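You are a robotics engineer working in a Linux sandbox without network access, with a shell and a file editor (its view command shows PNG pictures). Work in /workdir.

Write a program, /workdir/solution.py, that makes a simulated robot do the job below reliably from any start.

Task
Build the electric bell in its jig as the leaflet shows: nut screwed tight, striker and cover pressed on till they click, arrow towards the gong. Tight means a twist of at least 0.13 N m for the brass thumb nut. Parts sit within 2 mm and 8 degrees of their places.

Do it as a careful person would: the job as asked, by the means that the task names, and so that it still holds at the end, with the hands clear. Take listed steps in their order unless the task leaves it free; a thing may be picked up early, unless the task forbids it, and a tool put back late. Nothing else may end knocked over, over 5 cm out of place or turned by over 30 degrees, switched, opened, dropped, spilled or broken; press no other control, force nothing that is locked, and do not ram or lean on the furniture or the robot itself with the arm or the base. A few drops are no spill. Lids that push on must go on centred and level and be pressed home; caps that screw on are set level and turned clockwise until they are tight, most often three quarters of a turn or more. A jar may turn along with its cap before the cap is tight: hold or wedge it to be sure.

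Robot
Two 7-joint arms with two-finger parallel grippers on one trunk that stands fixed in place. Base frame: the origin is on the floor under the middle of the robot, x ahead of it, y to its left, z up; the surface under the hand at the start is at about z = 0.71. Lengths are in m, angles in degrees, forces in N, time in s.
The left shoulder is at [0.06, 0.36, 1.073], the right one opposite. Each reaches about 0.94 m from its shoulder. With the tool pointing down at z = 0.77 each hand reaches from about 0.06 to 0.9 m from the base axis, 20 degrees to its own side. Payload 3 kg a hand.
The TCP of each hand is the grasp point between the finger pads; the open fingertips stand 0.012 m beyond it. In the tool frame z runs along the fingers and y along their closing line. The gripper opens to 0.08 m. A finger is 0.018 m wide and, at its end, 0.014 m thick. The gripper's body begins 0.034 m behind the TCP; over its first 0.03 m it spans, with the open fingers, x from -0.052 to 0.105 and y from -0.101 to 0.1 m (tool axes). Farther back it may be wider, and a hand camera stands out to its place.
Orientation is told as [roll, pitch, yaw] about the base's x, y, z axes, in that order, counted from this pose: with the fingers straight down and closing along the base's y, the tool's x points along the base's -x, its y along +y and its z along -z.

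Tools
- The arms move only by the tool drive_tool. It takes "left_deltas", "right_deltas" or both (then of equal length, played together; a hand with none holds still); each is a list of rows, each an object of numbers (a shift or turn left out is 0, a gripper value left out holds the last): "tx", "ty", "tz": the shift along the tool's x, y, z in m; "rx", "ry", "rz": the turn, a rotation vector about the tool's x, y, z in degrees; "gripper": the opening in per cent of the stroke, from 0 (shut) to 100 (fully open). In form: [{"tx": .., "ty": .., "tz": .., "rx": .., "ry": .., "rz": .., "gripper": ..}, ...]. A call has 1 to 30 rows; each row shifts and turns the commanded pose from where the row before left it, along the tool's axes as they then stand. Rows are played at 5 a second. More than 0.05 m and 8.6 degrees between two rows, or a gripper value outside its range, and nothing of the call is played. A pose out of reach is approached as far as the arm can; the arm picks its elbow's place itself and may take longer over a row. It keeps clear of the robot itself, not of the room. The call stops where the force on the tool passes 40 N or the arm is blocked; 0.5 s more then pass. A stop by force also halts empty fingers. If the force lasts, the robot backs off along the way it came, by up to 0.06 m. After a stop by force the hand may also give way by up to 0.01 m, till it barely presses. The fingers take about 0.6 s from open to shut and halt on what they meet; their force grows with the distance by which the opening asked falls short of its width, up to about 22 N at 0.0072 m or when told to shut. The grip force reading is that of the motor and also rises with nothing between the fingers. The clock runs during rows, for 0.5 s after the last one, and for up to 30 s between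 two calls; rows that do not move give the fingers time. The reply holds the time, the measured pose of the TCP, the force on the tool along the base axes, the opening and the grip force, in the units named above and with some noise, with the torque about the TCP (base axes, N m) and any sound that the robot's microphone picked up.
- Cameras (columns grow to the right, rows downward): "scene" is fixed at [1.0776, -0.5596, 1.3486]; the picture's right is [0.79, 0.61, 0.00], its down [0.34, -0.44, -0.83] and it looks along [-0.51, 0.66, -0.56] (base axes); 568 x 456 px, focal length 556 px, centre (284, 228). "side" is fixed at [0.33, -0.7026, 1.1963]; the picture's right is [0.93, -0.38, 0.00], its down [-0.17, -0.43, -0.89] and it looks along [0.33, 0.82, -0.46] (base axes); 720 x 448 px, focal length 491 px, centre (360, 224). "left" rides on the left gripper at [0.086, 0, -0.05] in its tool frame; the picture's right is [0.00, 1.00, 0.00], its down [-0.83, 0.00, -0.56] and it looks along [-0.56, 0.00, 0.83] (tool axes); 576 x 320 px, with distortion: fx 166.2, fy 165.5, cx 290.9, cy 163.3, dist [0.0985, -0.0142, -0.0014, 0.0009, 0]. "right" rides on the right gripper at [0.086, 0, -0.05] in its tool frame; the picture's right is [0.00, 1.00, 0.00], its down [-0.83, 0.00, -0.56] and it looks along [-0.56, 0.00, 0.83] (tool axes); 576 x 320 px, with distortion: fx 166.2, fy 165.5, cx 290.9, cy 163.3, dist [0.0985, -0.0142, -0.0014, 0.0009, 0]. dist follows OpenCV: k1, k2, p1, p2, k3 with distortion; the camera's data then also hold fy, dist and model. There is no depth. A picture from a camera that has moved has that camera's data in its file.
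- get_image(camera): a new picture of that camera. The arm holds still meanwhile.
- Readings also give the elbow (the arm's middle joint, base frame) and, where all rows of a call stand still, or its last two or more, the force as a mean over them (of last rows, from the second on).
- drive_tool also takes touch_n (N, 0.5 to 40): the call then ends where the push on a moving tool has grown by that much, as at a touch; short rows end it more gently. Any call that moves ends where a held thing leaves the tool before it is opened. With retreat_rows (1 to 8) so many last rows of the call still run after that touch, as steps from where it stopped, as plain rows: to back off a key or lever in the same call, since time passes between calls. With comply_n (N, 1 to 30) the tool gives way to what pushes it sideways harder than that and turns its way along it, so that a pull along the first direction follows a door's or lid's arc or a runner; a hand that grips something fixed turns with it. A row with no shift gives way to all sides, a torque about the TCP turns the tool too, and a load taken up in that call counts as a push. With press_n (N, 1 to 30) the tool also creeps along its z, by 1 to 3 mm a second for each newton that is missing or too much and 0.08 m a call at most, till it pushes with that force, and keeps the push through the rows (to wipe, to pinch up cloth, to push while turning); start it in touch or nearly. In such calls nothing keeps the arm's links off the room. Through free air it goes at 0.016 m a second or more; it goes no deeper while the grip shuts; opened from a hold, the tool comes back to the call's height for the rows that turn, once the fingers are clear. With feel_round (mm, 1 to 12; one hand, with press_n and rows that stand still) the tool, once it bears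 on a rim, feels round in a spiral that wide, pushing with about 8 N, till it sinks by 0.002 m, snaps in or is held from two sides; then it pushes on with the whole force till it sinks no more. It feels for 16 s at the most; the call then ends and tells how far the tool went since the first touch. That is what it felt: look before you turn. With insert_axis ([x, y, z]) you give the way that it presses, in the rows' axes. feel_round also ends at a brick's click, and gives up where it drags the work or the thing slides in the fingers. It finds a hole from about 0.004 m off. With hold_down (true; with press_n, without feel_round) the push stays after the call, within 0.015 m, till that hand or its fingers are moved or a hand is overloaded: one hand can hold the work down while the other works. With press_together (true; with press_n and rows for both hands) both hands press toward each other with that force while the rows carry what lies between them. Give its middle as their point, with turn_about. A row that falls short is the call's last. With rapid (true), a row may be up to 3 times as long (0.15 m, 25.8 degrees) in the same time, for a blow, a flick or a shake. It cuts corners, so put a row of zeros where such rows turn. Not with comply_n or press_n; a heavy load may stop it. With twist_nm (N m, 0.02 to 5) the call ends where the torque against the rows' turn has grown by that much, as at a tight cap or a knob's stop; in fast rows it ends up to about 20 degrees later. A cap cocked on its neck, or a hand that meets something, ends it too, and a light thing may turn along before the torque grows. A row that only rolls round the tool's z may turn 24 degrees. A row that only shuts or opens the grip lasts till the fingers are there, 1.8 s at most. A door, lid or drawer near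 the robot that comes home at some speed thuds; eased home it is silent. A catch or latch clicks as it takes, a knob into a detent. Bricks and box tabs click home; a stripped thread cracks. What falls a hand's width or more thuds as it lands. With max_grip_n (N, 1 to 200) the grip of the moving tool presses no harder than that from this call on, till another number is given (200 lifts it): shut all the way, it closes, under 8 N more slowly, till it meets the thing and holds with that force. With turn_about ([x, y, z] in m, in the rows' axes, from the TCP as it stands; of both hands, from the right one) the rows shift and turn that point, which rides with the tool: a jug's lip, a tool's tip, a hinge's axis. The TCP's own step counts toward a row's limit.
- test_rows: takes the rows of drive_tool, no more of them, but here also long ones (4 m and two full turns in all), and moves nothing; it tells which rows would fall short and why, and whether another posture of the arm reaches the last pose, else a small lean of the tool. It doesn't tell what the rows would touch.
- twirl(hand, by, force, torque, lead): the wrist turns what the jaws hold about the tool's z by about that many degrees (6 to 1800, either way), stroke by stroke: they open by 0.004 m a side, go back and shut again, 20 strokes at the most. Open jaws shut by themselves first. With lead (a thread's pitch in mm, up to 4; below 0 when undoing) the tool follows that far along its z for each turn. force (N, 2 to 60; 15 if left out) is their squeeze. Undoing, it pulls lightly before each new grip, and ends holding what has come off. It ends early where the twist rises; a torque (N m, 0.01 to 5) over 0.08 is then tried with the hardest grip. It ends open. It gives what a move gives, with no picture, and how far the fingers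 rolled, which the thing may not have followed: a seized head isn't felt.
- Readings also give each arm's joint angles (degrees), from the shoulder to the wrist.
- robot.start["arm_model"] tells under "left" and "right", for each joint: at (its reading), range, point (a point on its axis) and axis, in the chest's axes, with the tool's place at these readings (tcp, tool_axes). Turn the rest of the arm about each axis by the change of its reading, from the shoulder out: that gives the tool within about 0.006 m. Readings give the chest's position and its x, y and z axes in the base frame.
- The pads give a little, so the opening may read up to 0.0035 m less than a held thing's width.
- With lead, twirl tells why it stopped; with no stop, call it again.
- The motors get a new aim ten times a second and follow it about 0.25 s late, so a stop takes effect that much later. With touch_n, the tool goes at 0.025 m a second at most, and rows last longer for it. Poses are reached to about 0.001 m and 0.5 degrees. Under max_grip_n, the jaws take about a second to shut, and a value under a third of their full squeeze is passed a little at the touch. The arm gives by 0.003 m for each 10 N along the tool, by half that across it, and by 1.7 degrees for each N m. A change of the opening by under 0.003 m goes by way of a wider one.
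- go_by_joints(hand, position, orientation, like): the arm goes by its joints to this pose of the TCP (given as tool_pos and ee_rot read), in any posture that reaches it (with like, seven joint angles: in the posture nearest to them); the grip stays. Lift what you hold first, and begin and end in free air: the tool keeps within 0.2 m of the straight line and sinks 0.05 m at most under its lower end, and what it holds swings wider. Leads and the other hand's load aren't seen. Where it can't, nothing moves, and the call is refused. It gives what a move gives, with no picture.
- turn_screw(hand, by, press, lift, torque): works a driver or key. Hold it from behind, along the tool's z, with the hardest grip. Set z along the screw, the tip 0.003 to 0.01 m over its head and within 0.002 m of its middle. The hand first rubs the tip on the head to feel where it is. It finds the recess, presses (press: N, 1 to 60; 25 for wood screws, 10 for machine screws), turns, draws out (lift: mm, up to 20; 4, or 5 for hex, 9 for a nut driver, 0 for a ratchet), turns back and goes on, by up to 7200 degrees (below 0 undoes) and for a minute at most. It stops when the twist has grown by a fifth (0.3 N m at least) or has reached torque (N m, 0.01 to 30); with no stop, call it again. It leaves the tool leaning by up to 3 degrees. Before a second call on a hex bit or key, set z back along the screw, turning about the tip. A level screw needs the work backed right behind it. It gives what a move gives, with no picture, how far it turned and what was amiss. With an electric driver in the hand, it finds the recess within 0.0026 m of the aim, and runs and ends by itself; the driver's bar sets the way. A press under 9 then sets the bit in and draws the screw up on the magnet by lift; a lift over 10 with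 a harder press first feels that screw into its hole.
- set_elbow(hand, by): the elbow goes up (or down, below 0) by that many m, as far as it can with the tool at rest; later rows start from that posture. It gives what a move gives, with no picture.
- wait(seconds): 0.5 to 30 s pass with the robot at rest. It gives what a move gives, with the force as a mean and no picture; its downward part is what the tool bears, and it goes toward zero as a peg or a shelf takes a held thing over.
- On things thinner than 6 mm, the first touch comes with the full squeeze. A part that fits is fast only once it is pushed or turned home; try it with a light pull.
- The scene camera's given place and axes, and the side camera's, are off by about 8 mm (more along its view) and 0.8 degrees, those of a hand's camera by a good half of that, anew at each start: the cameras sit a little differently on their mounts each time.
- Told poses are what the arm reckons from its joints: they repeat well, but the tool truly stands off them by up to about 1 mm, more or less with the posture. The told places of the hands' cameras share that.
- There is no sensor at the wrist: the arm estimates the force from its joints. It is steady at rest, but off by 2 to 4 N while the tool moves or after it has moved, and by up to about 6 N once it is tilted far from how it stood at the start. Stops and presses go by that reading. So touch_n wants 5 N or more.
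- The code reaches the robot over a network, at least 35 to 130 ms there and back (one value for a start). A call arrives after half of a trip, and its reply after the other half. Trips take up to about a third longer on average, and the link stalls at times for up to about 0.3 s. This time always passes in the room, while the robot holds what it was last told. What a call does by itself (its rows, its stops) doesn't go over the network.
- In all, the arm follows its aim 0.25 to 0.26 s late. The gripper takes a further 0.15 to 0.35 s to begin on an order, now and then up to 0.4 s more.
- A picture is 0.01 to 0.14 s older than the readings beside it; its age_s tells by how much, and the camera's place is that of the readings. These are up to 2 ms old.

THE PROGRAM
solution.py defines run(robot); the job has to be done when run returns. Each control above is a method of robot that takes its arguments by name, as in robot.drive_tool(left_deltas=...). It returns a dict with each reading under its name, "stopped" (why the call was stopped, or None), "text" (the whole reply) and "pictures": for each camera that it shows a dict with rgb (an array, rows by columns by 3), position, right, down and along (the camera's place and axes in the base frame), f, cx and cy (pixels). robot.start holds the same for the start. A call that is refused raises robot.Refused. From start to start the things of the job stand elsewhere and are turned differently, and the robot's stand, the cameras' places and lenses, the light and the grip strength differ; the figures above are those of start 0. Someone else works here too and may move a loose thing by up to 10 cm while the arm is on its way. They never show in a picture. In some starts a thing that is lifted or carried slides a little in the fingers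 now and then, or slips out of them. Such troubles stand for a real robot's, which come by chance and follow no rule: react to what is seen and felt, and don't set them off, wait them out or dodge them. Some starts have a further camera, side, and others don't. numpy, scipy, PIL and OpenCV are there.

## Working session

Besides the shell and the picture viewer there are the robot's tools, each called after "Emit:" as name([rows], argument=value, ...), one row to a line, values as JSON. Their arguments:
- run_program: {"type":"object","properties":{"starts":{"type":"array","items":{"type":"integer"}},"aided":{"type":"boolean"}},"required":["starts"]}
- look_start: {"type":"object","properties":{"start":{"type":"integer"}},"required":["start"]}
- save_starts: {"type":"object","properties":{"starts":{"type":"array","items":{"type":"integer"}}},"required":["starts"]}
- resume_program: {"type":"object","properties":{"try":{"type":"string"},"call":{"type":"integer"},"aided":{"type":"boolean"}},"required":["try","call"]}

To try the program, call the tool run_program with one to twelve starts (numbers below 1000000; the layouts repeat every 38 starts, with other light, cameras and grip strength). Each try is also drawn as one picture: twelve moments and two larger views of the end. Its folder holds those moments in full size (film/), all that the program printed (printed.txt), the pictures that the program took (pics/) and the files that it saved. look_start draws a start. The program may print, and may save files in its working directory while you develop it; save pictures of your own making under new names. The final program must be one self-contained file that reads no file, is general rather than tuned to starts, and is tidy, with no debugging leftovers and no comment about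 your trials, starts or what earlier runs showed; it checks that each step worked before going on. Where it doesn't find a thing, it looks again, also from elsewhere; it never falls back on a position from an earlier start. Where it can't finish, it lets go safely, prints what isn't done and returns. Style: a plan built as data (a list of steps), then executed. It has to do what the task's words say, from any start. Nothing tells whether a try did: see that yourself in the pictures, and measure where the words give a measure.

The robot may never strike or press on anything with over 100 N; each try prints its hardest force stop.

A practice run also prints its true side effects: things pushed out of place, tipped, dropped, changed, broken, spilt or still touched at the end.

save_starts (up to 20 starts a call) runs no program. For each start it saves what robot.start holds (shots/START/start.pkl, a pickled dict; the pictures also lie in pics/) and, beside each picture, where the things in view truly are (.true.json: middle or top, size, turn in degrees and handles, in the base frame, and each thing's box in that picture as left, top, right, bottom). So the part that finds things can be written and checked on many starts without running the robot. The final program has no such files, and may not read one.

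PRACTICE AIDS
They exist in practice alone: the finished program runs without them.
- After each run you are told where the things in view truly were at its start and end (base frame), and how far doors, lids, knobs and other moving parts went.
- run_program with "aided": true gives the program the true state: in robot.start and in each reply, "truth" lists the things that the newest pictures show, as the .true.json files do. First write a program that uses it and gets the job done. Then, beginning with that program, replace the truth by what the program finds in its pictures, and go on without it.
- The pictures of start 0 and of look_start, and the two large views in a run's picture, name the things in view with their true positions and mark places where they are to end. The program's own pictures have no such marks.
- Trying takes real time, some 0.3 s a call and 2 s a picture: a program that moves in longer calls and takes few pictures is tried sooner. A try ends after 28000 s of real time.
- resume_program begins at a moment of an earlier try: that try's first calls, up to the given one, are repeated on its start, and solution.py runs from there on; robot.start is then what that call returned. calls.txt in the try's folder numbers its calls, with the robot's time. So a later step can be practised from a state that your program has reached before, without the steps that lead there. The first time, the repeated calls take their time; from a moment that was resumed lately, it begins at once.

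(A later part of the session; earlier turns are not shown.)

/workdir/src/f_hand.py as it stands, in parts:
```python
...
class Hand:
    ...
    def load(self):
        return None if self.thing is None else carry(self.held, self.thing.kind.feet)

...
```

Emit:
run_program(starts=[762,765,768,773,779,781,784,789,792], aided=false)

```text
start 762: the program ran to its end; ended at 792 s after 356 calls; force stops 0; side effects: none; picture: runs/027_start762/film.png
truly, at the start (base frame, m): iron yoke middle [0.52, 0.241, 0.724], turned 162.0 degrees; bell coil middle [0.548, 0.08, 0.734], turned 131.0 degrees; bell coil middle [0.689, 0.312, 0.734], turned 24.0 degrees; white gong spacer middle [0.769, -0.022, 0.719], turned 156.0 degrees; chrome gong middle [0.557, -0.208, 0.718], turned 96.0 degrees; brass thumb nut middle [0.565, -0.111, 0.732], turned -132.0 degrees; bell striker middle [0.75, 0.228, 0.725], turned 118.0 degrees; red bell cover middle [0.733, 0.119, 0.748], turned 84.0 degrees; black bell base middle [0.635, 0.073, 0.747], turned -90.0 degrees; bell board middle [0.635, 0.073, 0.724], turned -90.0 degrees; bell leaflet middle [0.625, 0.568, 0.843], turned -90.0 degrees; started masking tape roll middle [0.826, -0.066, 0.714], turned -90.0 degrees; broken bobbin middle [0.85, 0.42, 0.723], turned -90.0 degrees; wound coil middle [0.998, 0.274, 0.937], turned -90.0 degrees
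truly, at the end (base frame, m): iron yoke middle [0.634, 0.101, 0.747], turned 90.0 degrees; bell coil middle [0.619, 0.101, 0.75], turned 90.0 degrees; bell coil middle [0.649, 0.101, 0.75], turned 90.0 degrees; white gong spacer middle [0.635, 0.037, 0.742], turned 101.0 degrees; chrome gong middle [0.636, 0.037, 0.744], turned 121.0 degrees; brass thumb nut middle [0.635, 0.036, 0.759], turned -135.0 degrees; bell striker middle [0.634, 0.094, 0.764], turned -90.0 degrees; red bell cover middle [0.635, 0.111, 0.757], turned -90.0 degrees; taped coil middle [0.19, 0.86, 0.757], turned 18.0 degrees; taped coil middle [0.14, 0.85, 0.757], turned -80.0 degrees; taped coil middle [0.155, 0.895, 0.757], turned -56.0 degrees
truly, parts that move: tape strip end turns from 0 (shut) to 110 (open) degrees: -0 at the start, -0 to -0 on the way, -0 at the end; tape strip end turns from 0 (shut) to 110 (open) degrees: -0 at the start, -0 to -0 on the way, -0 at the end; tape strip length turns from 0 (shut) to 110 (open) degrees: -0.1 at the start, -0.1 to -0.1 on the way, -0.1 at the end; tape strip end turns from 0 (shut) to 110 (open) degrees: -0 at the start, -0 to -0 on the way, -0 at the end; tape strip length turns from 0 (shut) to 110 (open) degrees: -0.1 at the start, -0.1 to -0.1 on the way, -0.1 at the end; tape strip length turns from 0 (shut) to 110 (open) degrees: -0.1 at the start, -0.1 to -0.1 on the way, -0.1 at the end; tape strip length turns from 0 (shut) to 110 (open) degrees: -0.1 at the start, -0.1 to -0.1 on the way, -0.1 at the end; tape strip length turns from 0 (shut) to 110 (open) degrees: -0.1 at the start, -0.1 to -0.1 on the way, -0.1 at the end
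The bell is built.

start 765: the program ran to its end; ended at 1121 s after 495 calls; force stops 0; side effects: none; picture: runs/027_start765/film.png
truly, at the start (base frame, m): iron yoke middle [0.403, -0.03, 0.739], turned -28.0 degrees; bell coil middle [0.619, 0.107, 0.719], turned -32.0 degrees; bell coil middle [0.359, 0.115, 0.723], turned 74.0 degrees; white gong spacer middle [0.595, -0.009, 0.719], turned 131.0 degrees; chrome gong middle [0.616, -0.129, 0.723], turned 170.0 degrees; brass thumb nut middle [0.471, -0.285, 0.72], turned -1.0 degrees; bell striker middle [0.566, 0.19, 0.726], turned -13.0 degrees; red bell cover middle [0.607, -0.242, 0.743], turned 99.0 degrees; bell leaflet middle [0.489, 0.453, 0.843], turned -93.0 degrees; wound coil middle [0.848, -0.226, 0.937], turned -90.0 degrees; wound coil middle [0.848, -0.126, 0.937], turned -90.0 degrees; wound coil middle [0.848, -0.326, 0.937], turned -90.0 degrees; started masking tape roll middle [0.676, -0.166, 0.714], turned -90.0 degrees; black bell base middle [0.485, -0.027, 0.747], turned -90.0 degrees; wound coil middle [0.848, -0.026, 0.937], turned -90.0 degrees; bell board middle [0.485, -0.027, 0.724], turned -90.0 degrees
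truly, at the end (base frame, m): iron yoke middle [0.485, 0.002, 0.747], turned -90.0 degrees; bell coil middle [0.47, 0.002, 0.75], turned -90.0 degrees; bell coil middle [0.5, 0.002, 0.75], turned -90.0 degrees; white gong spacer middle [0.486, -0.063, 0.742], turned 89.0 degrees; chrome gong middle [0.486, -0.063, 0.744], turned -107.0 degrees; brass thumb nut middle [0.485, -0.063, 0.759], turned -180.0 degrees; bell striker middle [0.486, -0.005, 0.764], turned -90.0 degrees; red bell cover middle [0.486, 0.012, 0.757], turned -90.0 degrees; bell leaflet middle [0.489, 0.453, 0.843], turned -93.0 degrees
truly, parts that move: tape strip end turns from 0 (shut) to 110 (open) degrees: -0 at the start, -0 to -0 on the way, -0 at the end; tape strip end turns from 0 (shut) to 110 (open) degrees: -0 at the start, -0 to -0 on the way, -0 at the end; tape strip end turns from 0 (shut) to 110 (open) degrees: -0 at the start, -0 to -0 on the way, -0 at the end; tape strip end turns from 0 (shut) to 110 (open) degrees: -0 at the start, -0 to -0 on the way, -0 at the end; tape strip end turns from 0 (shut) to 110 (open) degrees: -0 at the start, -0 to -0 on the way, -0 at the end; tape strip length turns from 0 (shut) to 110 (open) degrees: -0.1 at the start, -0.1 to -0.1 on the way, -0.1 at the end; tape strip end turns from 0 (shut) to 110 (open) degrees: -0 at the start, -0 to -0 on the way, -0 at the end; tape strip end turns from 0 (shut) to 110 (open) degrees: -0 at the start, -0 to -0 on the way, -0 at the end
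yoke: stopped in row 7 (right hand): the held thing left the tool; the commanded pose is now the measured one
yoke: the yoke is not in its seat
nut: stopped in row 1 (right hand): the held thing left the tool; the commanded pose is now the measured one
The bell is built.

start 768: the program ran to its end; ended at 769 s after 359 calls; force stops 0; side effects: none; picture: runs/027_start768/film.png
truly, at the start (base frame, m): iron yoke middle [0.359, 0.15, 0.739], turned 110.0 degrees; bell coil middle [0.315, 0.257, 0.722], turned -86.0 degrees; bell coil middle [0.529, 0.157, 0.734], turned 83.0 degrees; white gong spacer middle [0.362, 0.089, 0.734], turned 95.0 degrees; chrome gong middle [0.45, -0.121, 0.733], turned -134.0 degrees; brass thumb nut middle [0.519, -0.027, 0.732], turned -113.0 degrees; bell striker middle [0.483, 0.23, 0.737], turned 151.0 degrees; red bell cover middle [0.56, 0.066, 0.743], turned 139.0 degrees; tape strip middle [0.708, -0.153, 0.8], turned -85.0 degrees; tape strip middle [0.707, -0.175, 0.8], turned -85.0 degrees; tape strip middle [0.709, -0.063, 0.8], turned -87.0 degrees; wound coil middle [0.798, -0.176, 0.937], turned -90.0 degrees; tape strip middle [0.71, -0.05, 0.8], turned -86.0 degrees; wound coil middle [0.798, -0.076, 0.937], turned -90.0 degrees; tape strip middle [0.707, -0.035, 0.8], turned -86.0 degrees; tape strip length middle [0.722, -0.063, 0.8], turned to -0.1 degrees (shut 0.0, open 110.0)
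truly, at the end (base frame, m): iron yoke middle [0.435, 0.053, 0.747], turned 90.0 degrees; bell coil middle [0.45, 0.053, 0.75], turned -90.0 degrees; bell coil middle [0.42, 0.052, 0.75], turned 89.0 degrees; white gong spacer middle [0.435, -0.012, 0.742], turned 159.0 degrees; chrome gong middle [0.436, -0.013, 0.744], turned -89.0 degrees; brass thumb nut middle [0.435, -0.013, 0.759], turned -158.0 degrees; bell striker middle [0.435, 0.045, 0.764], turned -90.0 degrees; red bell cover middle [0.435, 0.062, 0.757], turned -90.0 degrees; bell leaflet middle [0.43, 0.511, 0.843], turned -87.0 degrees; taped coil middle [0.08, 0.81, 0.757], turned -43.0 degrees
truly, parts that move: tape strip length turns from 0 (shut) to 110 (open) degrees: -0.1 at the start, -0.1 to -0.1 on the way, -0.1 at the end; tape strip length turns from 0 (shut) to 110 (open) degrees: -0.1 at the start, -0.1 to -0.1 on the way, -0.1 at the end; tape strip length turns from 0 (shut) to 110 (open) degrees: -0.1 at the start, -0.1 to -0.1 on the way, -0.1 at the end; tape strip length turns from 0 (shut) to 110 (open) degrees: -0.1 at the start, -0.1 to -0.1 on the way, -0.1 at the end; tape strip length turns from 0 (shut) to 110 (open) degrees: -0.1 at the start, -0.1 to -0.1 on the way, -0.1 at the end; tape strip length turns from 0 (shut) to 110 (open) degrees: -0.1 at the start, -0.1 to -0.1 on the way, -0.1 at the end; tape strip end turns from 0 (shut) to 110 (open) degrees: -0 at the start, -0 to -0 on the way, -0 at the end; tape strip length turns from 0 (shut) to 110 (open) degrees: -0.1 at the start, -0.1 to -0.1 on the way, -0.1 at the end
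The bell is built.

start 773: the program ran to its end; ended at 920 s after 415 calls; force stops 0; side effects: none; picture: runs/027_start773/film.png
truly, at the start (base frame, m): iron yoke middle [0.622, -0.114, 0.724], turned -53.0 degrees; bell coil middle [0.365, 0.135, 0.719], turned -47.0 degrees; bell coil middle [0.37, -0.158, 0.726], turned 41.0 degrees; white gong spacer middle [0.435, -0.233, 0.734], turned -14.0 degrees; chrome gong middle [0.524, -0.156, 0.733], turned 122.0 degrees; brass thumb nut middle [0.399, -0.295, 0.717], turned -16.0 degrees; bell striker middle [0.519, 0.191, 0.735], turned -99.0 degrees; red bell cover middle [0.556, -0.292, 0.745], turned -180.0 degrees; tape strip middle [0.757, -0.225, 0.8], turned -85.0 degrees; tape strip middle [0.758, -0.203, 0.8], turned -85.0 degrees; tape strip length middle [0.77, -0.224, 0.8], turned to -0.1 degrees (shut 0.0, open 110.0); tape strip length middle [0.77, -0.202, 0.8], turned to -0.1 degrees (shut 0.0, open 110.0); wound coil middle [0.848, -0.226, 0.937], turned -90.0 degrees; wound coil middle [0.848, 0.174, 0.937], turned -90.0 degrees; wound coil middle [0.848, 0.074, 0.937], turned -90.0 degrees; wound coil middle [0.848, -0.326, 0.937], turned -90.0 degrees
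truly, at the end (base frame, m): iron yoke middle [0.485, 0.002, 0.747], turned -90.0 degrees; bell coil middle [0.47, 0.002, 0.75], turned -91.0 degrees; bell coil middle [0.5, 0.003, 0.75], turned 90.0 degrees; white gong spacer middle [0.486, -0.063, 0.742], turned -38.0 degrees; chrome gong middle [0.486, -0.063, 0.744], turned 91.0 degrees; brass thumb nut middle [0.486, -0.063, 0.759], turned 56.0 degrees; bell striker middle [0.485, -0.005, 0.764], turned -90.0 degrees; red bell cover middle [0.486, 0.012, 0.757], turned -90.0 degrees; taped coil middle [0.13, 0.76, 0.757], turned -43.0 degrees; taped coil middle [0.085, 0.755, 0.757], turned 57.0 degrees; bell leaflet middle [0.482, 0.465, 0.843], turned -89.0 degrees; taped coil middle [0.105, 0.795, 0.757], turned -36.0 degrees; taped coil middle [0.04, 0.76, 0.757], turned 18.0 degrees; taped coil middle [0.06, 0.8, 0.757], turned -73.0 degrees; taped coil middle [-0.01, 0.75, 0.757], turned -80.0 degrees
truly, parts that move: tape strip length turns from 0 (shut) to 110 (open) degrees: -0.1 at the start, -0.1 to -0.1 on the way, -0.1 at the end; tape strip length turns from 0 (shut) to 110 (open) degrees: -0.1 at the start, -0.1 to -0.1 on the way, -0.1 at the end; tape strip length turns from 0 (shut) to 110 (open) degrees: -0.1 at the start, -0.1 to -0.1 on the way, -0.1 at the end; tape strip length turns from 0 (shut) to 110 (open) degrees: -0.1 at the start, -0.1 to -0.1 on the way, -0.1 at the end; tape strip length turns from 0 (shut) to 110 (open) degrees: -0.1 at the start, -0.1 to -0.1 on the way, -0.1 at the end; tape strip length turns from 0 (shut) to 110 (open) degrees: -0.1 at the start, -0.1 to -0.1 on the way, -0.1 at the end; tape strip length turns from 0 (shut) to 110 (open) degrees: -0.1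 at the start, -0.1 to -0.1 on the way, -0.1 at the end; tape strip length turns from 0 (shut) to 110 (open) degrees: -0.1 at the start, -0.1 to -0.1 on the way, -0.1 at the end
The bell is built.

start 779: the program ran to its end; ended at 824 s after 363 calls; force stops 0; side effects: none; picture: runs/027_start779/film.png
truly, at the start (base frame, m): iron yoke middle [0.473, 0.012, 0.735], turned -114.0 degrees; bell coil middle [0.757, -0.11, 0.723], turned 38.0 degrees; bell coil middle [0.618, 0.272, 0.734], turned -95.0 degrees; white gong spacer middle [0.579, -0.294, 0.719], turned 11.0 degrees; chrome gong middle [0.677, -0.281, 0.718], turned -15.0 degrees; brass thumb nut middle [0.546, -0.136, 0.732], turned 104.0 degrees; bell striker middle [0.714, 0.163, 0.716], turned 100.0 degrees; red bell cover middle [0.71, -0.021, 0.743], turned 144.0 degrees; bell leaflet middle [0.587, 0.515, 0.843], turned -91.0 degrees; black bell base middle [0.585, 0.023, 0.747], turned -90.0 degrees; bell board middle [0.585, 0.023, 0.724], turned -90.0 degrees; tape strip middle [0.857, -0.175, 0.8], turned -85.0 degrees; tape strip middle [0.858, -0.153, 0.8], turned -85.0 degrees; tape strip length middle [0.87, -0.174, 0.8], turned to -0.1 degrees (shut 0.0, open 110.0); tape strip length middle [0.87, -0.152, 0.8], turned to -0.1 degrees (shut 0.0, open 110.0); broken bobbin middle [0.8, 0.37, 0.723], turned -90.0 degrees
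truly, at the end (base frame, m): iron yoke middle [0.585, 0.053, 0.747], turned 90.0 degrees; bell coil middle [0.6, 0.052, 0.75], turned -90.0 degrees; bell coil middle [0.571, 0.053, 0.75], turned 90.0 degrees; white gong spacer middle [0.585, -0.013, 0.742], turned 112.0 degrees; chrome gong middle [0.585, -0.012, 0.744], turned 11.0 degrees; brass thumb nut middle [0.585, -0.012, 0.759], turned 131.0 degrees; bell striker middle [0.585, 0.046, 0.764], turned -90.0 degrees; red bell cover middle [0.585, 0.063, 0.757], turned -90.0 degrees; taped coil middle [0.23, 0.81, 0.757], turned -43.0 degrees; taped coil middle [0.185, 0.805, 0.757], turned 57.0 degrees; taped coil middle [0.14, 0.81, 0.757], turned 18.0 degrees; taped coil middle [0.205, 0.845, 0.757], turned -36.0 degrees; taped coil middle [0.09, 0.8, 0.757], turned -80.0 degrees; taped coil middle [0.105, 0.845, 0.757], turned -56.0 degrees
truly, parts that move: tape strip length turns from 0 (shut) to 110 (open) degrees: -0.1 at the start, -0.1 to -0.1 on the way, -0.1 at the end; tape strip length turns from 0 (shut) to 110 (open) degrees: -0.1 at the start, -0.1 to -0.1 on the way, -0.1 at the end; tape strip length turns from 0 (shut) to 110 (open) degrees: 0.1 at the start, 0.1 to 0.1 on the way, 0.1 at the end; tape strip length turns from 0 (shut) to 110 (open) degrees: -0.1 at the start, -0.1 to -0.1 on the way, -0.1 at the end; tape strip length turns from 0 (shut) to 110 (open) degrees: 0.1 at the start, 0.1 to 0.1 on the way, 0.1 at the end; tape strip end turns from 0 (shut) to 110 (open) degrees: -0 at the start, -0 to 61.6 on the way, -0 at the end; tape strip end turns from 0 (shut) to 110 (open) degrees: -0 at the start, -0 to -0 on the way, -0 at the end; tape strip end turns from 0 (shut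) to 110 (open) degrees: -0 at the start, -0 to -0 on the way, -0 at the end
The bell is built.

start 781: the program ran to its end; ended at 713 s after 338 calls; force stops 0; side effects: none; picture: runs/027_start781/film.png
truly, at the start (base frame, m): iron yoke middle [0.45, 0.155, 0.739], turned 179.0 degrees; bell coil middle [0.658, 0.146, 0.719], turned 136.0 degrees; bell coil middle [0.582, 0.138, 0.734], turned -87.0 degrees; white gong spacer middle [0.59, -0.209, 0.734], turned 19.0 degrees; chrome gong middle [0.651, -0.044, 0.728], turned -39.0 degrees; brass thumb nut middle [0.621, 0.062, 0.732], turned 157.0 degrees; bell striker middle [0.459, -0.023, 0.731], turned -88.0 degrees; red bell cover middle [0.486, -0.319, 0.733], turned 87.0 degrees; wound coil middle [0.898, -0.126, 0.937], turned -90.0 degrees; wound coil middle [0.898, -0.226, 0.937], turned -90.0 degrees; wound coil middle [0.898, -0.026, 0.937], turned -90.0 degrees; bell leaflet middle [0.531, 0.454, 0.843], turned -90.0 degrees; started masking tape roll middle [0.726, -0.166, 0.714], turned -90.0 degrees; black bell base middle [0.535, -0.027, 0.747], turned -90.0 degrees; wound coil middle [0.898, -0.326, 0.937], turned -90.0 degrees; bell board middle [0.535, -0.027, 0.724], turned -90.0 degrees
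truly, at the end (base frame, m): iron yoke middle [0.535, 0.002, 0.747], turned -90.0 degrees; bell coil middle [0.52, 0.003, 0.75], turned 90.0 degrees; bell coil middle [0.55, 0.003, 0.75], turned -90.0 degrees; white gong spacer middle [0.536, -0.062, 0.742], turned 49.0 degrees; chrome gong middle [0.535, -0.062, 0.744], turned 48.0 degrees; brass thumb nut middle [0.535, -0.063, 0.759], turned 43.0 degrees; bell striker middle [0.535, -0.005, 0.764], turned -91.0 degrees; red bell cover middle [0.535, 0.012, 0.757], turned -90.0 degrees; taped coil middle [0.18, 0.76, 0.757], turned -43.0 degrees; taped coil middle [0.135, 0.755, 0.757], turned 57.0 degrees; taped coil middle [0.155, 0.795, 0.757], turned -36.0 degrees; taped coil middle [0.09, 0.76, 0.757], turned 18.0 degrees; taped coil middle [0.11, 0.8, 0.757], turned -73.0 degrees; taped coil middle [0.04, 0.75, 0.757], turned -80.0 degrees; taped coil middle [0.055, 0.795, 0.757], turned -56.0 degrees; taped coil middle [0.08, 0.84, 0.757], turned 41.0 degrees
truly, parts that move: tape strip end turns from 0 (shut) to 110 (open) degrees: -0 at the start, -0 to -0 on the way, -0 at the end; tape strip length turns from 0 (shut) to 110 (open) degrees: -0.1 at the start, -0.1 to -0.1 on the way, -0.1 at the end; tape strip length turns from 0 (shut) to 110 (open) degrees: -0.1 at the start, -0.1 to -0.1 on the way, -0.1 at the end; tape strip length turns from 0 (shut) to 110 (open) degrees: -0.1 at the start, -0.1 to -0.1 on the way, -0.1 at the end; tape strip length turns from 0 (shut) to 110 (open) degrees: -0.1 at the start, -0.1 to -0.1 on the way, -0.1 at the end; turret clamp lever turns from 0 (shut) to 55 (open) degrees: -0 at the start, -0 to -0 on the way, -0 at the end; tape strip length turns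 from 0 (shut) to 110 (open) degrees: -0.1 at the start, -0.1 to -0.1 on the way, -0.1 at the end; tape strip length turns from 0 (shut) to 110 (open) degrees: -0.1 at the start, -0.1 to -0.1 on the way, -0.1 at the end
The bell is built.

start 784: the program ran to its end; ended at 806 s after 367 calls; force stops 0; side effects: none; picture: runs/027_start784/film.png
truly, at the start (base frame, m): iron yoke middle [0.621, 0.196, 0.724], turned 144.0 degrees; bell coil middle [0.367, 0.279, 0.719], turned -171.0 degrees; bell coil middle [0.367, 0.322, 0.719], turned -77.0 degrees; white gong spacer middle [0.508, -0.211, 0.719], turned -23.0 degrees; chrome gong middle [0.379, -0.044, 0.731], turned 101.0 degrees; brass thumb nut middle [0.361, 0.124, 0.717], turned -35.0 degrees; bell striker middle [0.579, 0.074, 0.725], turned -5.0 degrees; red bell cover middle [0.434, -0.189, 0.746], turned 158.0 degrees; black bell base middle [0.485, 0.073, 0.747], turned -90.0 degrees; bell board middle [0.485, 0.073, 0.724], turned -90.0 degrees; bell leaflet middle [0.487, 0.566, 0.843], turned -91.0 degrees; tape strip middle [0.758, -0.103, 0.8], turned -85.0 degrees; tape strip middle [0.76, -0.028, 0.8], turned -87.0 degrees; tape strip middle [0.759, -0.013, 0.8], turned -87.0 degrees; started masking tape roll middle [0.676, -0.066, 0.714], turned -90.0 degrees; tape strip middle [0.757, -0.125, 0.8], turned -85.0 degrees
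truly, at the end (base frame, m): iron yoke middle [0.485, 0.102, 0.747], turned 90.0 degrees; bell coil middle [0.499, 0.102, 0.75], turned 90.0 degrees; bell coil middle [0.469, 0.102, 0.75], turned 91.0 degrees; white gong spacer middle [0.485, 0.037, 0.742], turned 113.0 degrees; chrome gong middle [0.485, 0.036, 0.744], turned -7.0 degrees; brass thumb nut middle [0.485, 0.037, 0.759], turned 125.0 degrees; bell striker middle [0.484, 0.095, 0.764], turned -90.0 degrees; red bell cover middle [0.484, 0.112, 0.757], turned -90.0 degrees; bell leaflet middle [0.487, 0.566, 0.843], turned -91.0 degrees; taped coil middle [0.13, 0.86, 0.757], turned -43.0 degrees; taped coil middle [0.085, 0.855, 0.757], turned 57.0 degrees
truly, parts that move: tape strip length turns from 0 (shut) to 110 (open) degrees: -0.1 at the start, -0.1 to -0.1 on the way, -0.1 at the end; tape strip length turns from 0 (shut) to 110 (open) degrees: -0.1 at the start, -0.1 to -0.1 on the way, -0.1 at the end; tape strip length turns from 0 (shut) to 110 (open) degrees: -0.1 at the start, -0.1 to -0.1 on the way, -0.1 at the end; tape strip length turns from 0 (shut) to 110 (open) degrees: -0.1 at the start, -0.1 to -0.1 on the way, -0.1 at the end; tape strip length turns from 0 (shut) to 110 (open) degrees: 0 at the start, 0 to 0 on the way, 0 at the end; tape strip length turns from 0 (shut) to 110 (open) degrees: -0.1 at the start, -0.1 to -0.1 on the way, -0.1 at the end; tape strip length turns from 0 (shut) to 110 (open) degrees: 0.1 at the start, 0.1 to 0.1 on the way, 0.1 at the end; tape strip length turns from 0 (shut) to 110 (open) degrees: -0.1 at the start, -0.1 to -0.1 on the way, -0.1 at the end
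The bell is built.

start 789: the program ran to its end; ended at 847 s after 395 calls; force stops 0; side effects: none; picture: runs/027_start789/film.png
truly, at the start (base frame, m): iron yoke middle [0.666, 0.051, 0.724], turned -69.0 degrees; bell coil middle [0.548, 0.149, 0.734], turned -69.0 degrees; bell coil middle [0.658, 0.141, 0.722], turned 77.0 degrees; white gong spacer middle [0.517, -0.297, 0.734], turned 177.0 degrees; chrome gong middle [0.446, -0.137, 0.733], turned -18.0 degrees; brass thumb nut middle [0.453, -0.318, 0.732], turned 158.0 degrees; bell striker middle [0.436, -0.034, 0.725], turned -148.0 degrees; red bell cover middle [0.664, -0.31, 0.743], turned 124.0 degrees; wound coil middle [0.898, 0.124, 0.937], turned -90.0 degrees; turret clamp lever middle [0.922, 0.22, 0.914], turned to -0.0 degrees (shut 0.0, open 55.0); brown scrap box middle [0.803, 0.306, 0.78], turned -86.0 degrees; tape strip middle [0.807, 0.113, 0.8], turned -86.0 degrees; bell leaflet middle [0.519, 0.41, 0.843], turned -89.0 degrees; emergency stop knob middle [0.91, 0.404, 0.946], slid to 0.0 (shut 0.0, open 0.007); red stop button middle [0.941, 0.32, 0.933], slid to -0.0 (shut 0.0, open 0.004); yellow reset button middle [0.93, 0.363, 0.935], slid to -0.0 (shut 0.0, open 0.004)
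truly, at the end (base frame, m): iron yoke middle [0.535, -0.048, 0.747], turned -90.0 degrees; bell coil middle [0.52, -0.048, 0.75], turned -90.0 degrees; bell coil middle [0.55, -0.047, 0.75], turned -90.0 degrees; white gong spacer middle [0.535, -0.113, 0.742], turned -70.0 degrees; chrome gong middle [0.535, -0.113, 0.744], turned 30.0 degrees; brass thumb nut middle [0.535, -0.112, 0.759], turned -69.0 degrees; bell striker middle [0.535, -0.054, 0.764], turned -91.0 degrees; red bell cover middle [0.535, -0.038, 0.757], turned -90.0 degrees; taped coil middle [0.18, 0.71, 0.757], turned -43.0 degrees; taped coil middle [0.135, 0.705, 0.757], turned 57.0 degrees; taped coil middle [0.155, 0.745, 0.757], turned -36.0 degrees; taped coil middle [0.09, 0.71, 0.757], turned 18.0 degrees; taped coil middle [0.11, 0.75, 0.757], turned -73.0 degrees; taped coil middle [0.04, 0.7, 0.757], turned -80.0 degrees; taped coil middle [0.055, 0.745, 0.757], turned -56.0 degrees; taped coil middle [0.08, 0.79, 0.757], turned 41.0 degrees
truly, parts that move: turret clamp lever turns from 0 (shut) to 55 (open) degrees: -0 at the start, -0 to -0 on the way, -0 at the end; emergency stop knob slides from 0 (shut) to 7 (open) mm: 0 at the start, 0 to 0 on the way, 0 at the end; red stop button slides from 0 (shut) to 4 (open) mm: -0 at the start, -0 to -0 on the way, -0 at the end; yellow reset button slides from 0 (shut) to 4 (open) mm: -0 at the start, -0 to -0 on the way, -0 at the end; tape strip length turns from 0 (shut) to 110 (open) degrees: -0.1 at the start, -0.1 to 0.1 on the way, -0.1 at the end; tape strip length turns from 0 (shut) to 110 (open) degrees: -0.1 at the start, -0.1 to -0.1 on the way, -0.1 at the end; tape strip length turns from 0 (shut) to 110 (open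) degrees: -0.1 at the start, -0.1 to -0.1 on the way, -0.1 at the end; tape strip length turns from 0 (shut) to 110 (open) degrees: 0.1 at the start, 0.1 to 0.1 on the way, 0.1 at the end
The bell is built.

start 792: the program ran to its end; ended at 718 s after 335 calls; force stops 0; side effects: none; picture: runs/027_start792/film.png
truly, at the start (base frame, m): iron yoke middle [0.568, 0.271, 0.739], turned 93.0 degrees; bell coil middle [0.619, 0.054, 0.734], turned 6.0 degrees; bell coil middle [0.449, 0.132, 0.734], turned -115.0 degrees; white gong spacer middle [0.423, -0.089, 0.719], turned -153.0 degrees; chrome gong middle [0.533, -0.222, 0.733], turned -74.0 degrees; brass thumb nut middle [0.517, -0.289, 0.717], turned 55.0 degrees; bell striker middle [0.531, 0.155, 0.731], turned 151.0 degrees; red bell cover middle [0.672, -0.027, 0.741], turned -98.0 degrees; bell leaflet middle [0.523, 0.507, 0.843], turned -91.0 degrees; black bell base middle [0.535, 0.023, 0.747], turned -90.0 degrees; bell board middle [0.535, 0.023, 0.724], turned -90.0 degrees; started masking tape roll middle [0.726, -0.116, 0.714], turned -90.0 degrees; broken bobbin middle [0.75, 0.37, 0.723], turned -90.0 degrees; wound coil middle [0.898, 0.224, 0.937], turned -90.0 degrees; brown scrap box middle [0.803, 0.406, 0.78], turned -86.0 degrees; turret clamp lever middle [0.922, 0.32, 0.914], turned to -0.0 degrees (shut 0.0, open 55.0)
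truly, at the end (base frame, m): iron yoke middle [0.535, 0.052, 0.747], turned 90.0 degrees; bell coil middle [0.549, 0.052, 0.75], turned 91.0 degrees; bell coil middle [0.519, 0.052, 0.75], turned -90.0 degrees; white gong spacer middle [0.535, -0.013, 0.742], turned -58.0 degrees; chrome gong middle [0.535, -0.013, 0.744], turned -32.0 degrees; brass thumb nut middle [0.535, -0.013, 0.759], turned 56.0 degrees; bell striker middle [0.535, 0.045, 0.764], turned -90.0 degrees; red bell cover middle [0.535, 0.062, 0.757], turned -90.0 degrees; taped coil middle [0.135, 0.805, 0.757], turned 57.0 degrees; bell leaflet middle [0.523, 0.507, 0.843], turned -91.0 degrees; taped coil middle [0.09, 0.81, 0.757], turned 18.0 degrees; taped coil middle [0.11, 0.85, 0.757], turned -73.0 degrees; taped coil middle [0.04, 0.8, 0.757], turned -80.0 degrees
truly, parts that move: turret clamp lever turns from 0 (shut) to 55 (open) degrees: -0 at the start, -0 to -0 on the way, -0 at the end; tape strip end turns from 0 (shut) to 110 (open) degrees: -0 at the start, -0 to -0 on the way, -0 at the end; tape strip end turns from 0 (shut) to 110 (open) degrees: -0 at the start, -0 to -0 on the way, -0 at the end; tape strip end turns from 0 (shut) to 110 (open) degrees: -0 at the start, -0 to -0 on the way, -0 at the end; tape strip length turns from 0 (shut) to 110 (open) degrees: -0.1 at the start, -0.1 to -0.1 on the way, -0.1 at the end; tape strip end turns from 0 (shut) to 110 (open) degrees: -0 at the start, -0 to -0 on the way, -0 at the end; tape strip end turns from 0 (shut) to 110 (open) degrees: -0 at the start, -0 to -0 on the way, -0 at the end; tape strip length turns from 0 (shut) to 110 (open) degrees: -0.1 at the start, -0.1 to -0.1 on the way, -0.1 at the end
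The bell is built.
```

```bash
cd /workdir; python3 - <<'E'
import pickle,glob
for f in sorted(glob.glob('runs/026_start33/v*.pkl')):
    d=pickle.load(open(f,'rb'))
    for t in d['truth'] or []:
        if 'strip' in t['name']:
            a={k:v for k,v in t.items() if k not in('name','box','size')}
            s=str(a)
            if 'strip end' in t['name'] : print(f[-8:],t['name'],s[:200])
E
```

```text
v000.pkl tape strip end {'centre': [0.933, 0.08, 0.8], 'moves': 'turns', 'axis': [0.06, -1.0, 0.0], 'pivot': [0.925, 0.077, 0.8], 'now': -0.0, 'shut_open': [0.0, 110.0]}
v001.pkl tape strip end {'centre': [0.933, 0.08, 0.8], 'moves': 'turns', 'axis': [0.06, -1.0, 0.0], 'pivot': [0.925, 0.077, 0.8], 'now': -0.0, 'shut_open': [0.0, 110.0]}
v001.pkl tape strip end {'centre': [0.932, 0.109, 0.8], 'moves': 'turns', 'axis': [0.05, -1.0, 0.0], 'pivot': [0.924, 0.107, 0.8], 'now': -0.0, 'shut_open': [0.0, 110.0]}
v001.pkl tape strip end {'centre': [0.933, -0.007, 0.8], 'moves': 'turns', 'axis': [0.06, -1.0, 0.0], 'pivot': [0.926, -0.009, 0.8], 'now': -0.0, 'shut_open': [0.0, 110.0]}
v002.pkl tape strip end {'centre': [0.933, -0.007, 0.8], 'moves': 'turns', 'axis': [0.06, -1.0, 0.0], 'pivot': [0.926, -0.009, 0.8], 'now': -0.0, 'shut_open': [0.0, 110.0]}
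v002.pkl tape strip end {'centre': [0.933, 0.08, 0.8], 'moves': 'turns', 'axis': [0.06, -1.0, 0.0], 'pivot': [0.925, 0.077, 0.8], 'now': -0.0, 'shut_open': [0.0, 110.0]}
v002.pkl tape strip end {'centre': [0.932, 0.109, 0.8], 'moves': 'turns', 'axis': [0.05, -1.0, 0.0], 'pivot': [0.924, 0.107, 0.8], 'now': -0.0, 'shut_open': [0.0, 110.0]}
v003.pkl tape strip end {'centre': [0.933, -0.007, 0.8], 'moves': 'turns', 'axis': [0.06, -1.0, 0.0], 'pivot': [0.926, -0.009, 0.8], 'now': -0.0, 'shut_open': [0.0, 110.0]}
v004.pkl tape strip end {'centre': [0.933, -0.007, 0.8], 'moves': 'turns', 'axis': [0.06, -1.0, 0.0], 'pivot': [0.926, -0.009, 0.8], 'now': -0.0, 'shut_open': [0.0, 110.0]}
v005.pkl tape strip end {'centre': [0.932, 0.109, 0.8], 'moves': 'turns', 'axis': [0.05, -1.0, 0.0], 'pivot': [0.924, 0.107, 0.8], 'now': -0.0, 'shut_open': [0.0, 110.0]}
v005.pkl tape strip end {'centre': [0.933, 0.08, 0.8], 'moves': 'turns', 'axis': [0.06, -1.0, 0.0], 'pivot': [0.925, 0.077, 0.8], 'now': -0.0, 'shut_open': [0.0, 110.0]}
v006.pkl tape strip end {'centre': [0.933, 0.08, 0.8], 'moves': 'turns', 'axis': [0.06, -1.0, 0.0], 'pivot': [0.925, 0.077, 0.8], 'now': -0.0, 'shut_open': [0.0, 110.0]}
v006.pkl tape strip end {'centre': [0.932, 0.109, 0.8], 'moves': 'turns', 'axis': [0.05, -1.0, 0.0], 'pivot': [0.924, 0.107, 0.8], 'now': -0.0, 'shut_open': [0.0, 110.0]}
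v006.pkl tape strip end {'centre': [0.933, -0.007, 0.8], 'moves': 'turns', 'axis': [0.06, -1.0, 0.0], 'pivot': [0.926, -0.009, 0.8], 'now': -0.0, 'shut_open': [0.0, 110.0]}
v007.pkl tape strip end {'centre': [0.932, 0.109, 0.8], 'moves': 'turns', 'axis': [0.05, -1.0, 0.0], 'pivot': [0.924, 0.107, 0.8], 'now': -0.0, 'shut_open': [0.0, 110.0]}
v007.pkl tape strip end {'centre': [0.933, 0.08, 0.8], 'moves': 'turns', 'axis': [0.06, -1.0, 0.0], 'pivot': [0.925, 0.077, 0.8], 'now': -0.0, 'shut_open': [0.0, 110.0]}
v008.pkl tape strip end {'centre': [0.932, 0.109, 0.8], 'moves': 'turns', 'axis': [0.05, -1.0, 0.0], 'pivot': [0.924, 0.107, 0.8], 'now': -0.0, 'shut_open': [0.0, 110.0]}
v008.pkl tape strip end {'centre': [0.933, 0.08, 0.8], 'moves': 'turns', 'axis': [0.06, -1.0, 0.0], 'pivot': [0.925, 0.077, 0.8], 'now': -0.0, 'shut_open': [0.0, 110.0]}
v009.pkl tape strip end {'centre': [0.932, 0.109, 0.8], 'moves': 'turns', 'axis': [0.05, -1.0, 0.0], 'pivot': [0.924, 0.107, 0.8], 'now': -0.0, 'shut_open': [0.0, 110.0]}
v012.pkl tape strip end {'centre': [0.932, 0.109, 0.8], 'moves': 'turns', 'axis': [0.05, -1.0, 0.0], 'pivot': [0.924, 0.107, 0.8], 'now': -0.0, 'shut_open': [0.0, 110.0]}
v012.pkl tape strip end {'centre': [0.933, 0.08, 0.8], 'moves': 'turns', 'axis': [0.06, -1.0, 0.0], 'pivot': [0.925, 0.077, 0.8], 'now': -0.0, 'shut_open': [0.0, 110.0]}
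v012.pkl tape strip end {'centre': [0.933, -0.007, 0.8], 'moves': 'turns', 'axis': [0.06, -1.0, 0.0], 'pivot': [0.926, -0.009, 0.8], 'now': -0.0, 'shut_open': [0.0, 110.0]}
v013.pkl tape strip end {'centre': [0.932, 0.109, 0.8], 'moves': 'turns', 'axis': [0.05, -1.0, 0.0], 'pivot': [0.924, 0.107, 0.8], 'now': -0.0, 'shut_open': [0.0, 110.0]}
v013.pkl tape strip end {'centre': [0.933, 0.08, 0.8], 'moves': 'turns', 'axis': [0.06, -1.0, 0.0], 'pivot': [0.925, 0.077, 0.8], 'now': -0.0, 'shut_open': [0.0, 110.0]}
v013.pkl tape strip end {'centre': [0.933, -0.007, 0.8], 'moves': 'turns', 'axis': [0.06, -1.0, 0.0], 'pivot': [0.926, -0.009, 0.8], 'now': -0.0, 'shut_open': [0.0, 110.0]}
v015.pkl tape strip end {'centre': [0.932, 0.109, 0.8], 'moves': 'turns', 'axis': [0.05, -1.0, 0.0], 'pivot': [0.924, 0.107, 0.8], 'now': -0.0, 'shut_open': [0.0, 110.0]}
v015.pkl tape strip end {'centre': [0.933, 0.08, 0.8], 'moves': 'turns', 'axis': [0.06, -1.0, 0.0], 'pivot': [0.925, 0.077, 0.8], 'now': -0.0, 'shut_open': [0.0, 110.0]}
v015.pkl tape strip end {'centre': [0.933, -0.007, 0.8], 'moves': 'turns', 'axis': [0.06, -1.0, 0.0], 'pivot': [0.926, -0.009, 0.8], 'now': -0.0, 'shut_open': [0.0, 110.0]}
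v016.pkl tape strip end {'centre': [0.932, 0.109, 0.8], 'moves': 'turns', 'axis': [0.05, -1.0, 0.0], 'pivot': [0.924, 0.107, 0.8], 'now': -0.0, 'shut_open': [0.0, 110.0]}
v017.pkl tape strip end {'centre': [0.925, 0.168, 0.803], 'moves': 'turns', 'axis': [0.06, -1.0, 0.0], 'pivot': [0.923, 0.166, 0.8], 'now': 61.6, 'shut_open': [0.0, 110.0]}
v018.pkl tape strip end {'centre': [0.932, 0.109, 0.8], 'moves': 'turns', 'axis': [0.05, -1.0, 0.0], 'pivot': [0.924, 0.107, 0.8], 'now': -0.0, 'shut_open': [0.0, 110.0]}
v020.pkl tape strip end {'centre': [0.932, 0.109, 0.8], 'moves': 'turns', 'axis': [0.05, -1.0, 0.0], 'pivot': [0.924, 0.107, 0.8], 'now': -0.0, 'shut_open': [0.0, 110.0]}
v020.pkl tape strip end {'centre': [0.933, 0.08, 0.8], 'moves': 'turns', 'axis': [0.06, -1.0, 0.0], 'pivot': [0.925, 0.077, 0.8], 'now': -0.0, 'shut_open': [0.0, 110.0]}
v021.pkl tape strip end {'centre': [0.932, 0.109, 0.8], 'moves': 'turns', 'axis': [0.05, -1.0, 0.0], 'pivot': [0.924, 0.107, 0.8], 'now': -0.0, 'shut_open': [0.0, 110.0]}
v021.pkl tape strip end {'centre': [0.933, 0.08, 0.8], 'moves': 'turns', 'axis': [0.06, -1.0, 0.0], 'pivot': [0.925, 0.077, 0.8], 'now': -0.0, 'shut_open': [0.0, 110.0]}
v022.pkl tape strip end {'centre': [0.932, 0.109, 0.8], 'moves': 'turns', 'axis': [0.05, -1.0, 0.0], 'pivot': [0.924, 0.107, 0.8], 'now': -0.0, 'shut_open': [0.0, 110.0]}
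v022.pkl tape strip end {'centre': [0.933, 0.08, 0.8], 'moves': 'turns', 'axis': [0.06, -1.0, 0.0], 'pivot': [0.925, 0.077, 0.8], 'now': -0.0, 'shut_open': [0.0, 110.0]}
v022.pkl tape strip end {'centre': [0.933, -0.007, 0.8], 'moves': 'turns', 'axis': [0.06, -1.0, 0.0], 'pivot': [0.926, -0.009, 0.8], 'now': -0.0, 'shut_open': [0.0, 110.0]}
v024.pkl tape strip end {'centre': [0.932, 0.109, 0.8], 'moves': 'turns', 'axis': [0.05, -1.0, 0.0], 'pivot': [0.924, 0.107, 0.8], 'now': -0.0, 'shut_open': [0.0, 110.0]}
v024.pkl tape strip end {'centre': [0.933, 0.08, 0.8], 'moves': 'turns', 'axis': [0.06, -1.0, 0.0], 'pivot': [0.925, 0.077, 0.8], 'now': -0.0, 'shut_open': [0.0, 110.0]}
v024.pkl tape strip end {'centre': [0.933, -0.007, 0.8], 'moves': 'turns', 'axis': [0.06, -1.0, 0.0], 'pivot': [0.926, -0.009, 0.8], 'now': -0.0, 'shut_open': [0.0, 110.0]}
v025.pkl tape strip end {'centre': [0.932, 0.109, 0.8], 'moves': 'turns', 'axis': [0.05, -1.0, 0.0], 'pivot': [0.924, 0.107, 0.8], 'now': -0.0, 'shut_open': [0.0, 110.0]}
v025.pkl tape strip end {'centre': [0.933, 0.08, 0.8], 'moves': 'turns', 'axis': [0.06, -1.0, 0.0], 'pivot': [0.925, 0.077, 0.8], 'now': -0.0, 'shut_open': [0.0, 110.0]}
v026.pkl tape strip end {'centre': [0.932, 0.109, 0.8], 'moves': 'turns', 'axis': [0.05, -1.0, 0.0], 'pivot': [0.924, 0.107, 0.8], 'now': -0.0, 'shut_open': [0.0, 110.0]}
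v026.pkl tape strip end {'centre': [0.933, 0.08, 0.8], 'moves': 'turns', 'axis': [0.06, -1.0, 0.0], 'pivot': [0.925, 0.077, 0.8], 'now': -0.0, 'shut_open': [0.0, 110.0]}
v027.pkl tape strip end {'centre': [0.932, 0.109, 0.8], 'moves': 'turns', 'axis': [0.05, -1.0, 0.0], 'pivot': [0.924, 0.107, 0.8], 'now': -0.0, 'shut_open': [0.0, 110.0]}
v027.pkl tape strip end {'centre': [0.933, 0.08, 0.8], 'moves': 'turns', 'axis': [0.06, -1.0, 0.0], 'pivot': [0.925, 0.077, 0.8], 'now': -0.0, 'shut_open': [0.0, 110.0]}
v028.pkl tape strip end {'centre': [0.932, 0.109, 0.8], 'moves': 'turns', 'axis': [0.05, -1.0, 0.0], 'pivot': [0.924, 0.107, 0.8], 'now': -0.0, 'shut_open': [0.0, 110.0]}
v028.pkl tape strip end {'centre': [0.933, 0.08, 0.8], 'moves': 'turns', 'axis': [0.06, -1.0, 0.0], 'pivot': [0.925, 0.077, 0.8], 'now': -0.0, 'shut_open': [0.0, 110.0]}
v030.pkl tape strip end {'centre': [0.932, 0.109, 0.8], 'moves': 'turns', 'axis': [0.05, -1.0, 0.0], 'pivot': [0.924, 0.107, 0.8], 'now': -0.0, 'shut_open': [0.0, 110.0]}
v030.pkl tape strip end {'centre': [0.933, 0.08, 0.8], 'moves': 'turns', 'axis': [0.06, -1.0, 0.0], 'pivot': [0.925, 0.077, 0.8], 'now': -0.0, 'shut_open': [0.0, 110.0]}
v030.pkl tape strip end {'centre': [0.933, -0.007, 0.8], 'moves': 'turns', 'axis': [0.06, -1.0, 0.0], 'pivot': [0.926, -0.009, 0.8], 'now': -0.0, 'shut_open': [0.0, 110.0]}
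v031.pkl tape strip end {'centre': [0.933, -0.007, 0.8], 'moves': 'turns', 'axis': [0.06, -1.0, 0.0], 'pivot': [0.926, -0.009, 0.8], 'now': -0.0, 'shut_open': [0.0, 110.0]}
v031.pkl tape strip end {'centre': [0.933, 0.08, 0.8], 'moves': 'turns', 'axis': [0.06, -1.0, 0.0], 'pivot': [0.925, 0.077, 0.8], 'now': -0.0, 'shut_open': [0.0, 110.0]}
v032.pkl tape strip end {'centre': [0.933, -0.007, 0.8], 'moves': 'turns', 'axis': [0.06, -1.0, 0.0], 'pivot': [0.926, -0.009, 0.8], 'now': -0.0, 'shut_open': [0.0, 110.0]}
v033.pkl tape strip end {'centre': [0.933, -0.007, 0.8], 'moves': 'turns', 'axis': [0.06, -1.0, 0.0], 'pivot': [0.926, -0.009, 0.8], 'now': -0.0, 'shut_open': [0.0, 110.0]}
v033.pkl tape strip end {'centre': [0.933, 0.08, 0.8], 'moves': 'turns', 'axis': [0.06, -1.0, 0.0], 'pivot': [0.925, 0.077, 0.8], 'now': -0.0, 'shut_open': [0.0, 110.0]}
v034.pkl tape strip end {'centre': [0.933, -0.007, 0.8], 'moves': 'turns', 'axis': [0.06, -1.0, 0.0], 'pivot': [0.926, -0.009, 0.8], 'now': -0.0, 'shut_open': [0.0, 110.0]}
v034.pkl tape strip end {'centre': [0.933, 0.08, 0.8], 'moves': 'turns', 'axis': [0.06, -1.0, 0.0], 'pivot': [0.925, 0.077, 0.8], 'now': -0.0, 'shut_open': [0.0, 110.0]}
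v034.pkl tape strip end {'centre': [0.932, 0.109, 0.8], 'moves': 'turns', 'axis': [0.05, -1.0, 0.0], 'pivot': [0.924, 0.107, 0.8], 'now': -0.0, 'shut_open': [0.0, 110.0]}
v060.pkl tape strip end {'centre': [0.933, -0.007, 0.8], 'moves': 'turns', 'axis': [0.06, -1.0, 0.0], 'pivot': [0.926, -0.009, 0.8], 'now': -0.0, 'shut_open': [0.0, 110.0]}
v060.pkl tape strip end {'centre': [0.933, 0.08, 0.8], 'moves': 'turns', 'axis': [0.06, -1.0, 0.0], 'pivot': [0.925, 0.077, 0.8], 'now': -0.0, 'shut_open': [0.0, 110.0]}
v060.pkl tape strip end {'centre': [0.932, 0.109, 0.8], 'moves': 'turns', 'axis': [0.05, -1.0, 0.0], 'pivot': [0.924, 0.107, 0.8], 'now': -0.0, 'shut_open': [0.0, 110.0]}
v061.pkl tape strip end {'centre': [0.932, 0.109, 0.8], 'moves': 'turns', 'axis': [0.05, -1.0, 0.0], 'pivot': [0.924, 0.107, 0.8], 'now': -0.0, 'shut_open': [0.0, 110.0]}
v061.pkl tape strip end {'centre': [0.933, 0.08, 0.8], 'moves': 'turns', 'axis': [0.06, -1.0, 0.0], 'pivot': [0.925, 0.077, 0.8], 'now': -0.0, 'shut_open': [0.0, 110.0]}
v061.pkl tape strip end {'centre': [0.933, -0.007, 0.8], 'moves': 'turns', 'axis': [0.06, -1.0, 0.0], 'pivot': [0.926, -0.009, 0.8], 'now': -0.0, 'shut_open': [0.0, 110.0]}
v063.pkl tape strip end {'centre': [0.932, 0.109, 0.8], 'moves': 'turns', 'axis': [0.05, -1.0, 0.0], 'pivot': [0.924, 0.107, 0.8], 'now': -0.0, 'shut_open': [0.0, 110.0]}
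v063.pkl tape strip end {'centre': [0.933, 0.08, 0.8], 'moves': 'turns', 'axis': [0.06, -1.0, 0.0], 'pivot': [0.925, 0.077, 0.8], 'now': -0.0, 'shut_open': [0.0, 110.0]}
v063.pkl tape strip end {'centre': [0.933, -0.007, 0.8], 'moves': 'turns', 'axis': [0.06, -1.0, 0.0], 'pivot': [0.926, -0.009, 0.8], 'now': -0.0, 'shut_open': [0.0, 110.0]}
v064.pkl tape strip end {'centre': [0.932, 0.109, 0.8], 'moves': 'turns', 'axis': [0.05, -1.0, 0.0], 'pivot': [0.924, 0.107, 0.8], 'now': -0.0, 'shut_open': [0.0, 110.0]}
v064.pkl tape strip end {'centre': [0.933, 0.08, 0.8], 'moves': 'turns', 'axis': [0.06, -1.0, 0.0], 'pivot': [0.925, 0.077, 0.8], 'now': -0.0, 'shut_open': [0.0, 110.0]}
v064.pkl tape strip end {'centre': [0.933, -0.007, 0.8], 'moves': 'turns', 'axis': [0.06, -1.0, 0.0], 'pivot': [0.926, -0.009, 0.8], 'now': -0.0, 'shut_open': [0.0, 110.0]}
```

View /workdir/runs/027_start779/film.png

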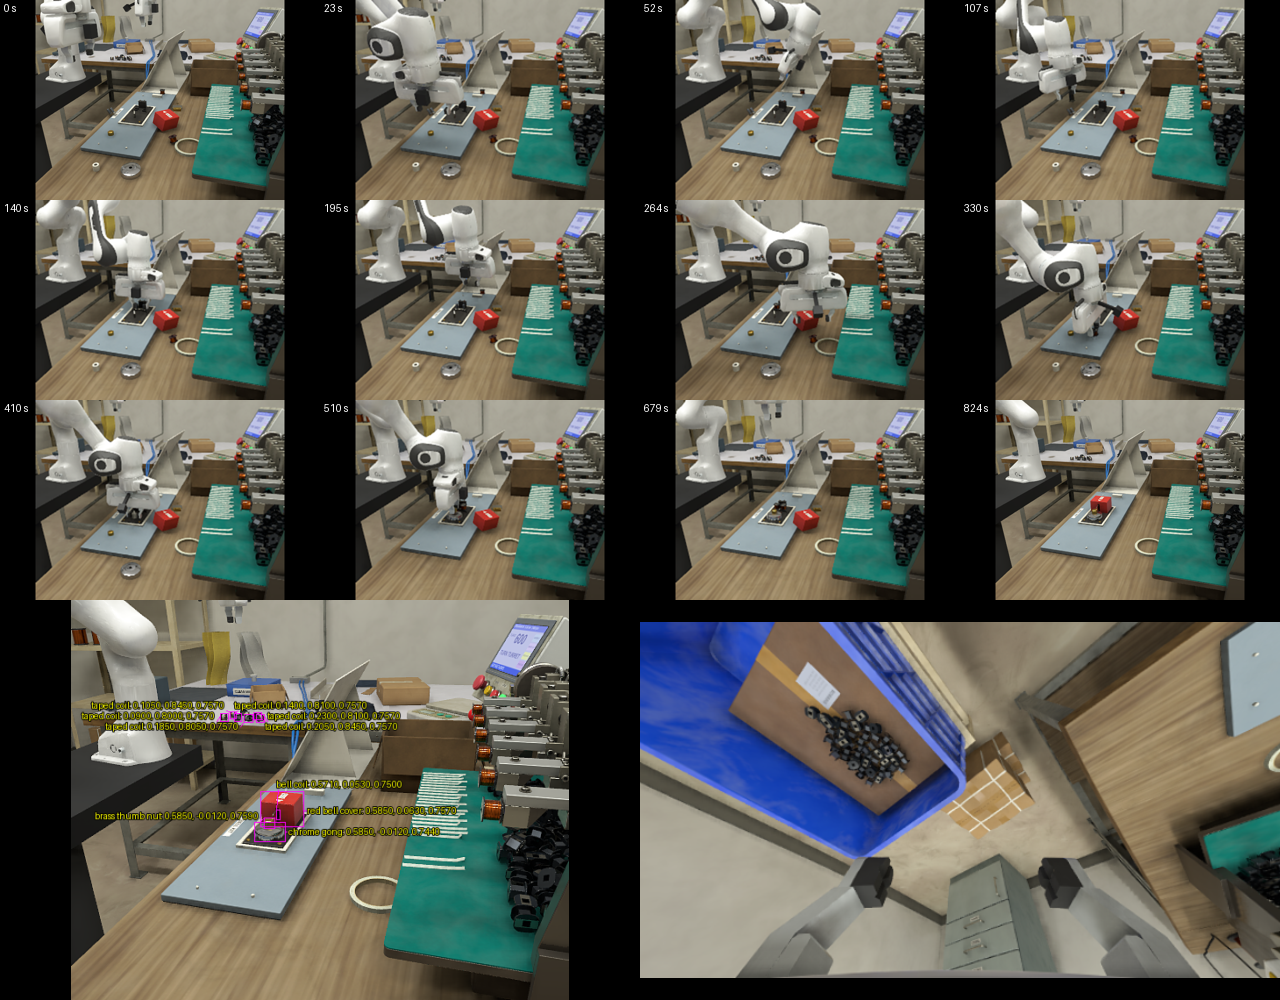

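```bash
cd /workdir; grep -l '61\.6' shots/*/pics/*.true.json shots/*/*.true.json 2>/dev/null | head; python3 - <<'E'
import json,glob
n=0
for f in sorted(glob.glob('shots/*/**/*.true.json',recursive=True)):
    d=json.load(open(f))
    L=d if isinstance(d,list) else next(v for v in d.values() if isinstance(v,list))
    for t in L:
        if isinstance(t,dict) and 'strip' in t.get('name','') and abs(t.get('now',0) or 0)>5:
            n+=1
            if n<8: print(f,t['name'],t['centre'],t['now'])
print(n)
E
python3 - <<'E'
import pickle,glob
for f in sorted(glob.glob('/workdir/runs/02[056]_start*/v00[0-9].pkl')):
    d=pickle.load(open(f,'rb'))
    for t in d['truth'] or []:
        if 'strip' in t['name'] and abs(t.get('now',0) or 0)>5: print(f[-22:],t['name'],t['centre'],t['now'])
E
```

```text
0
```

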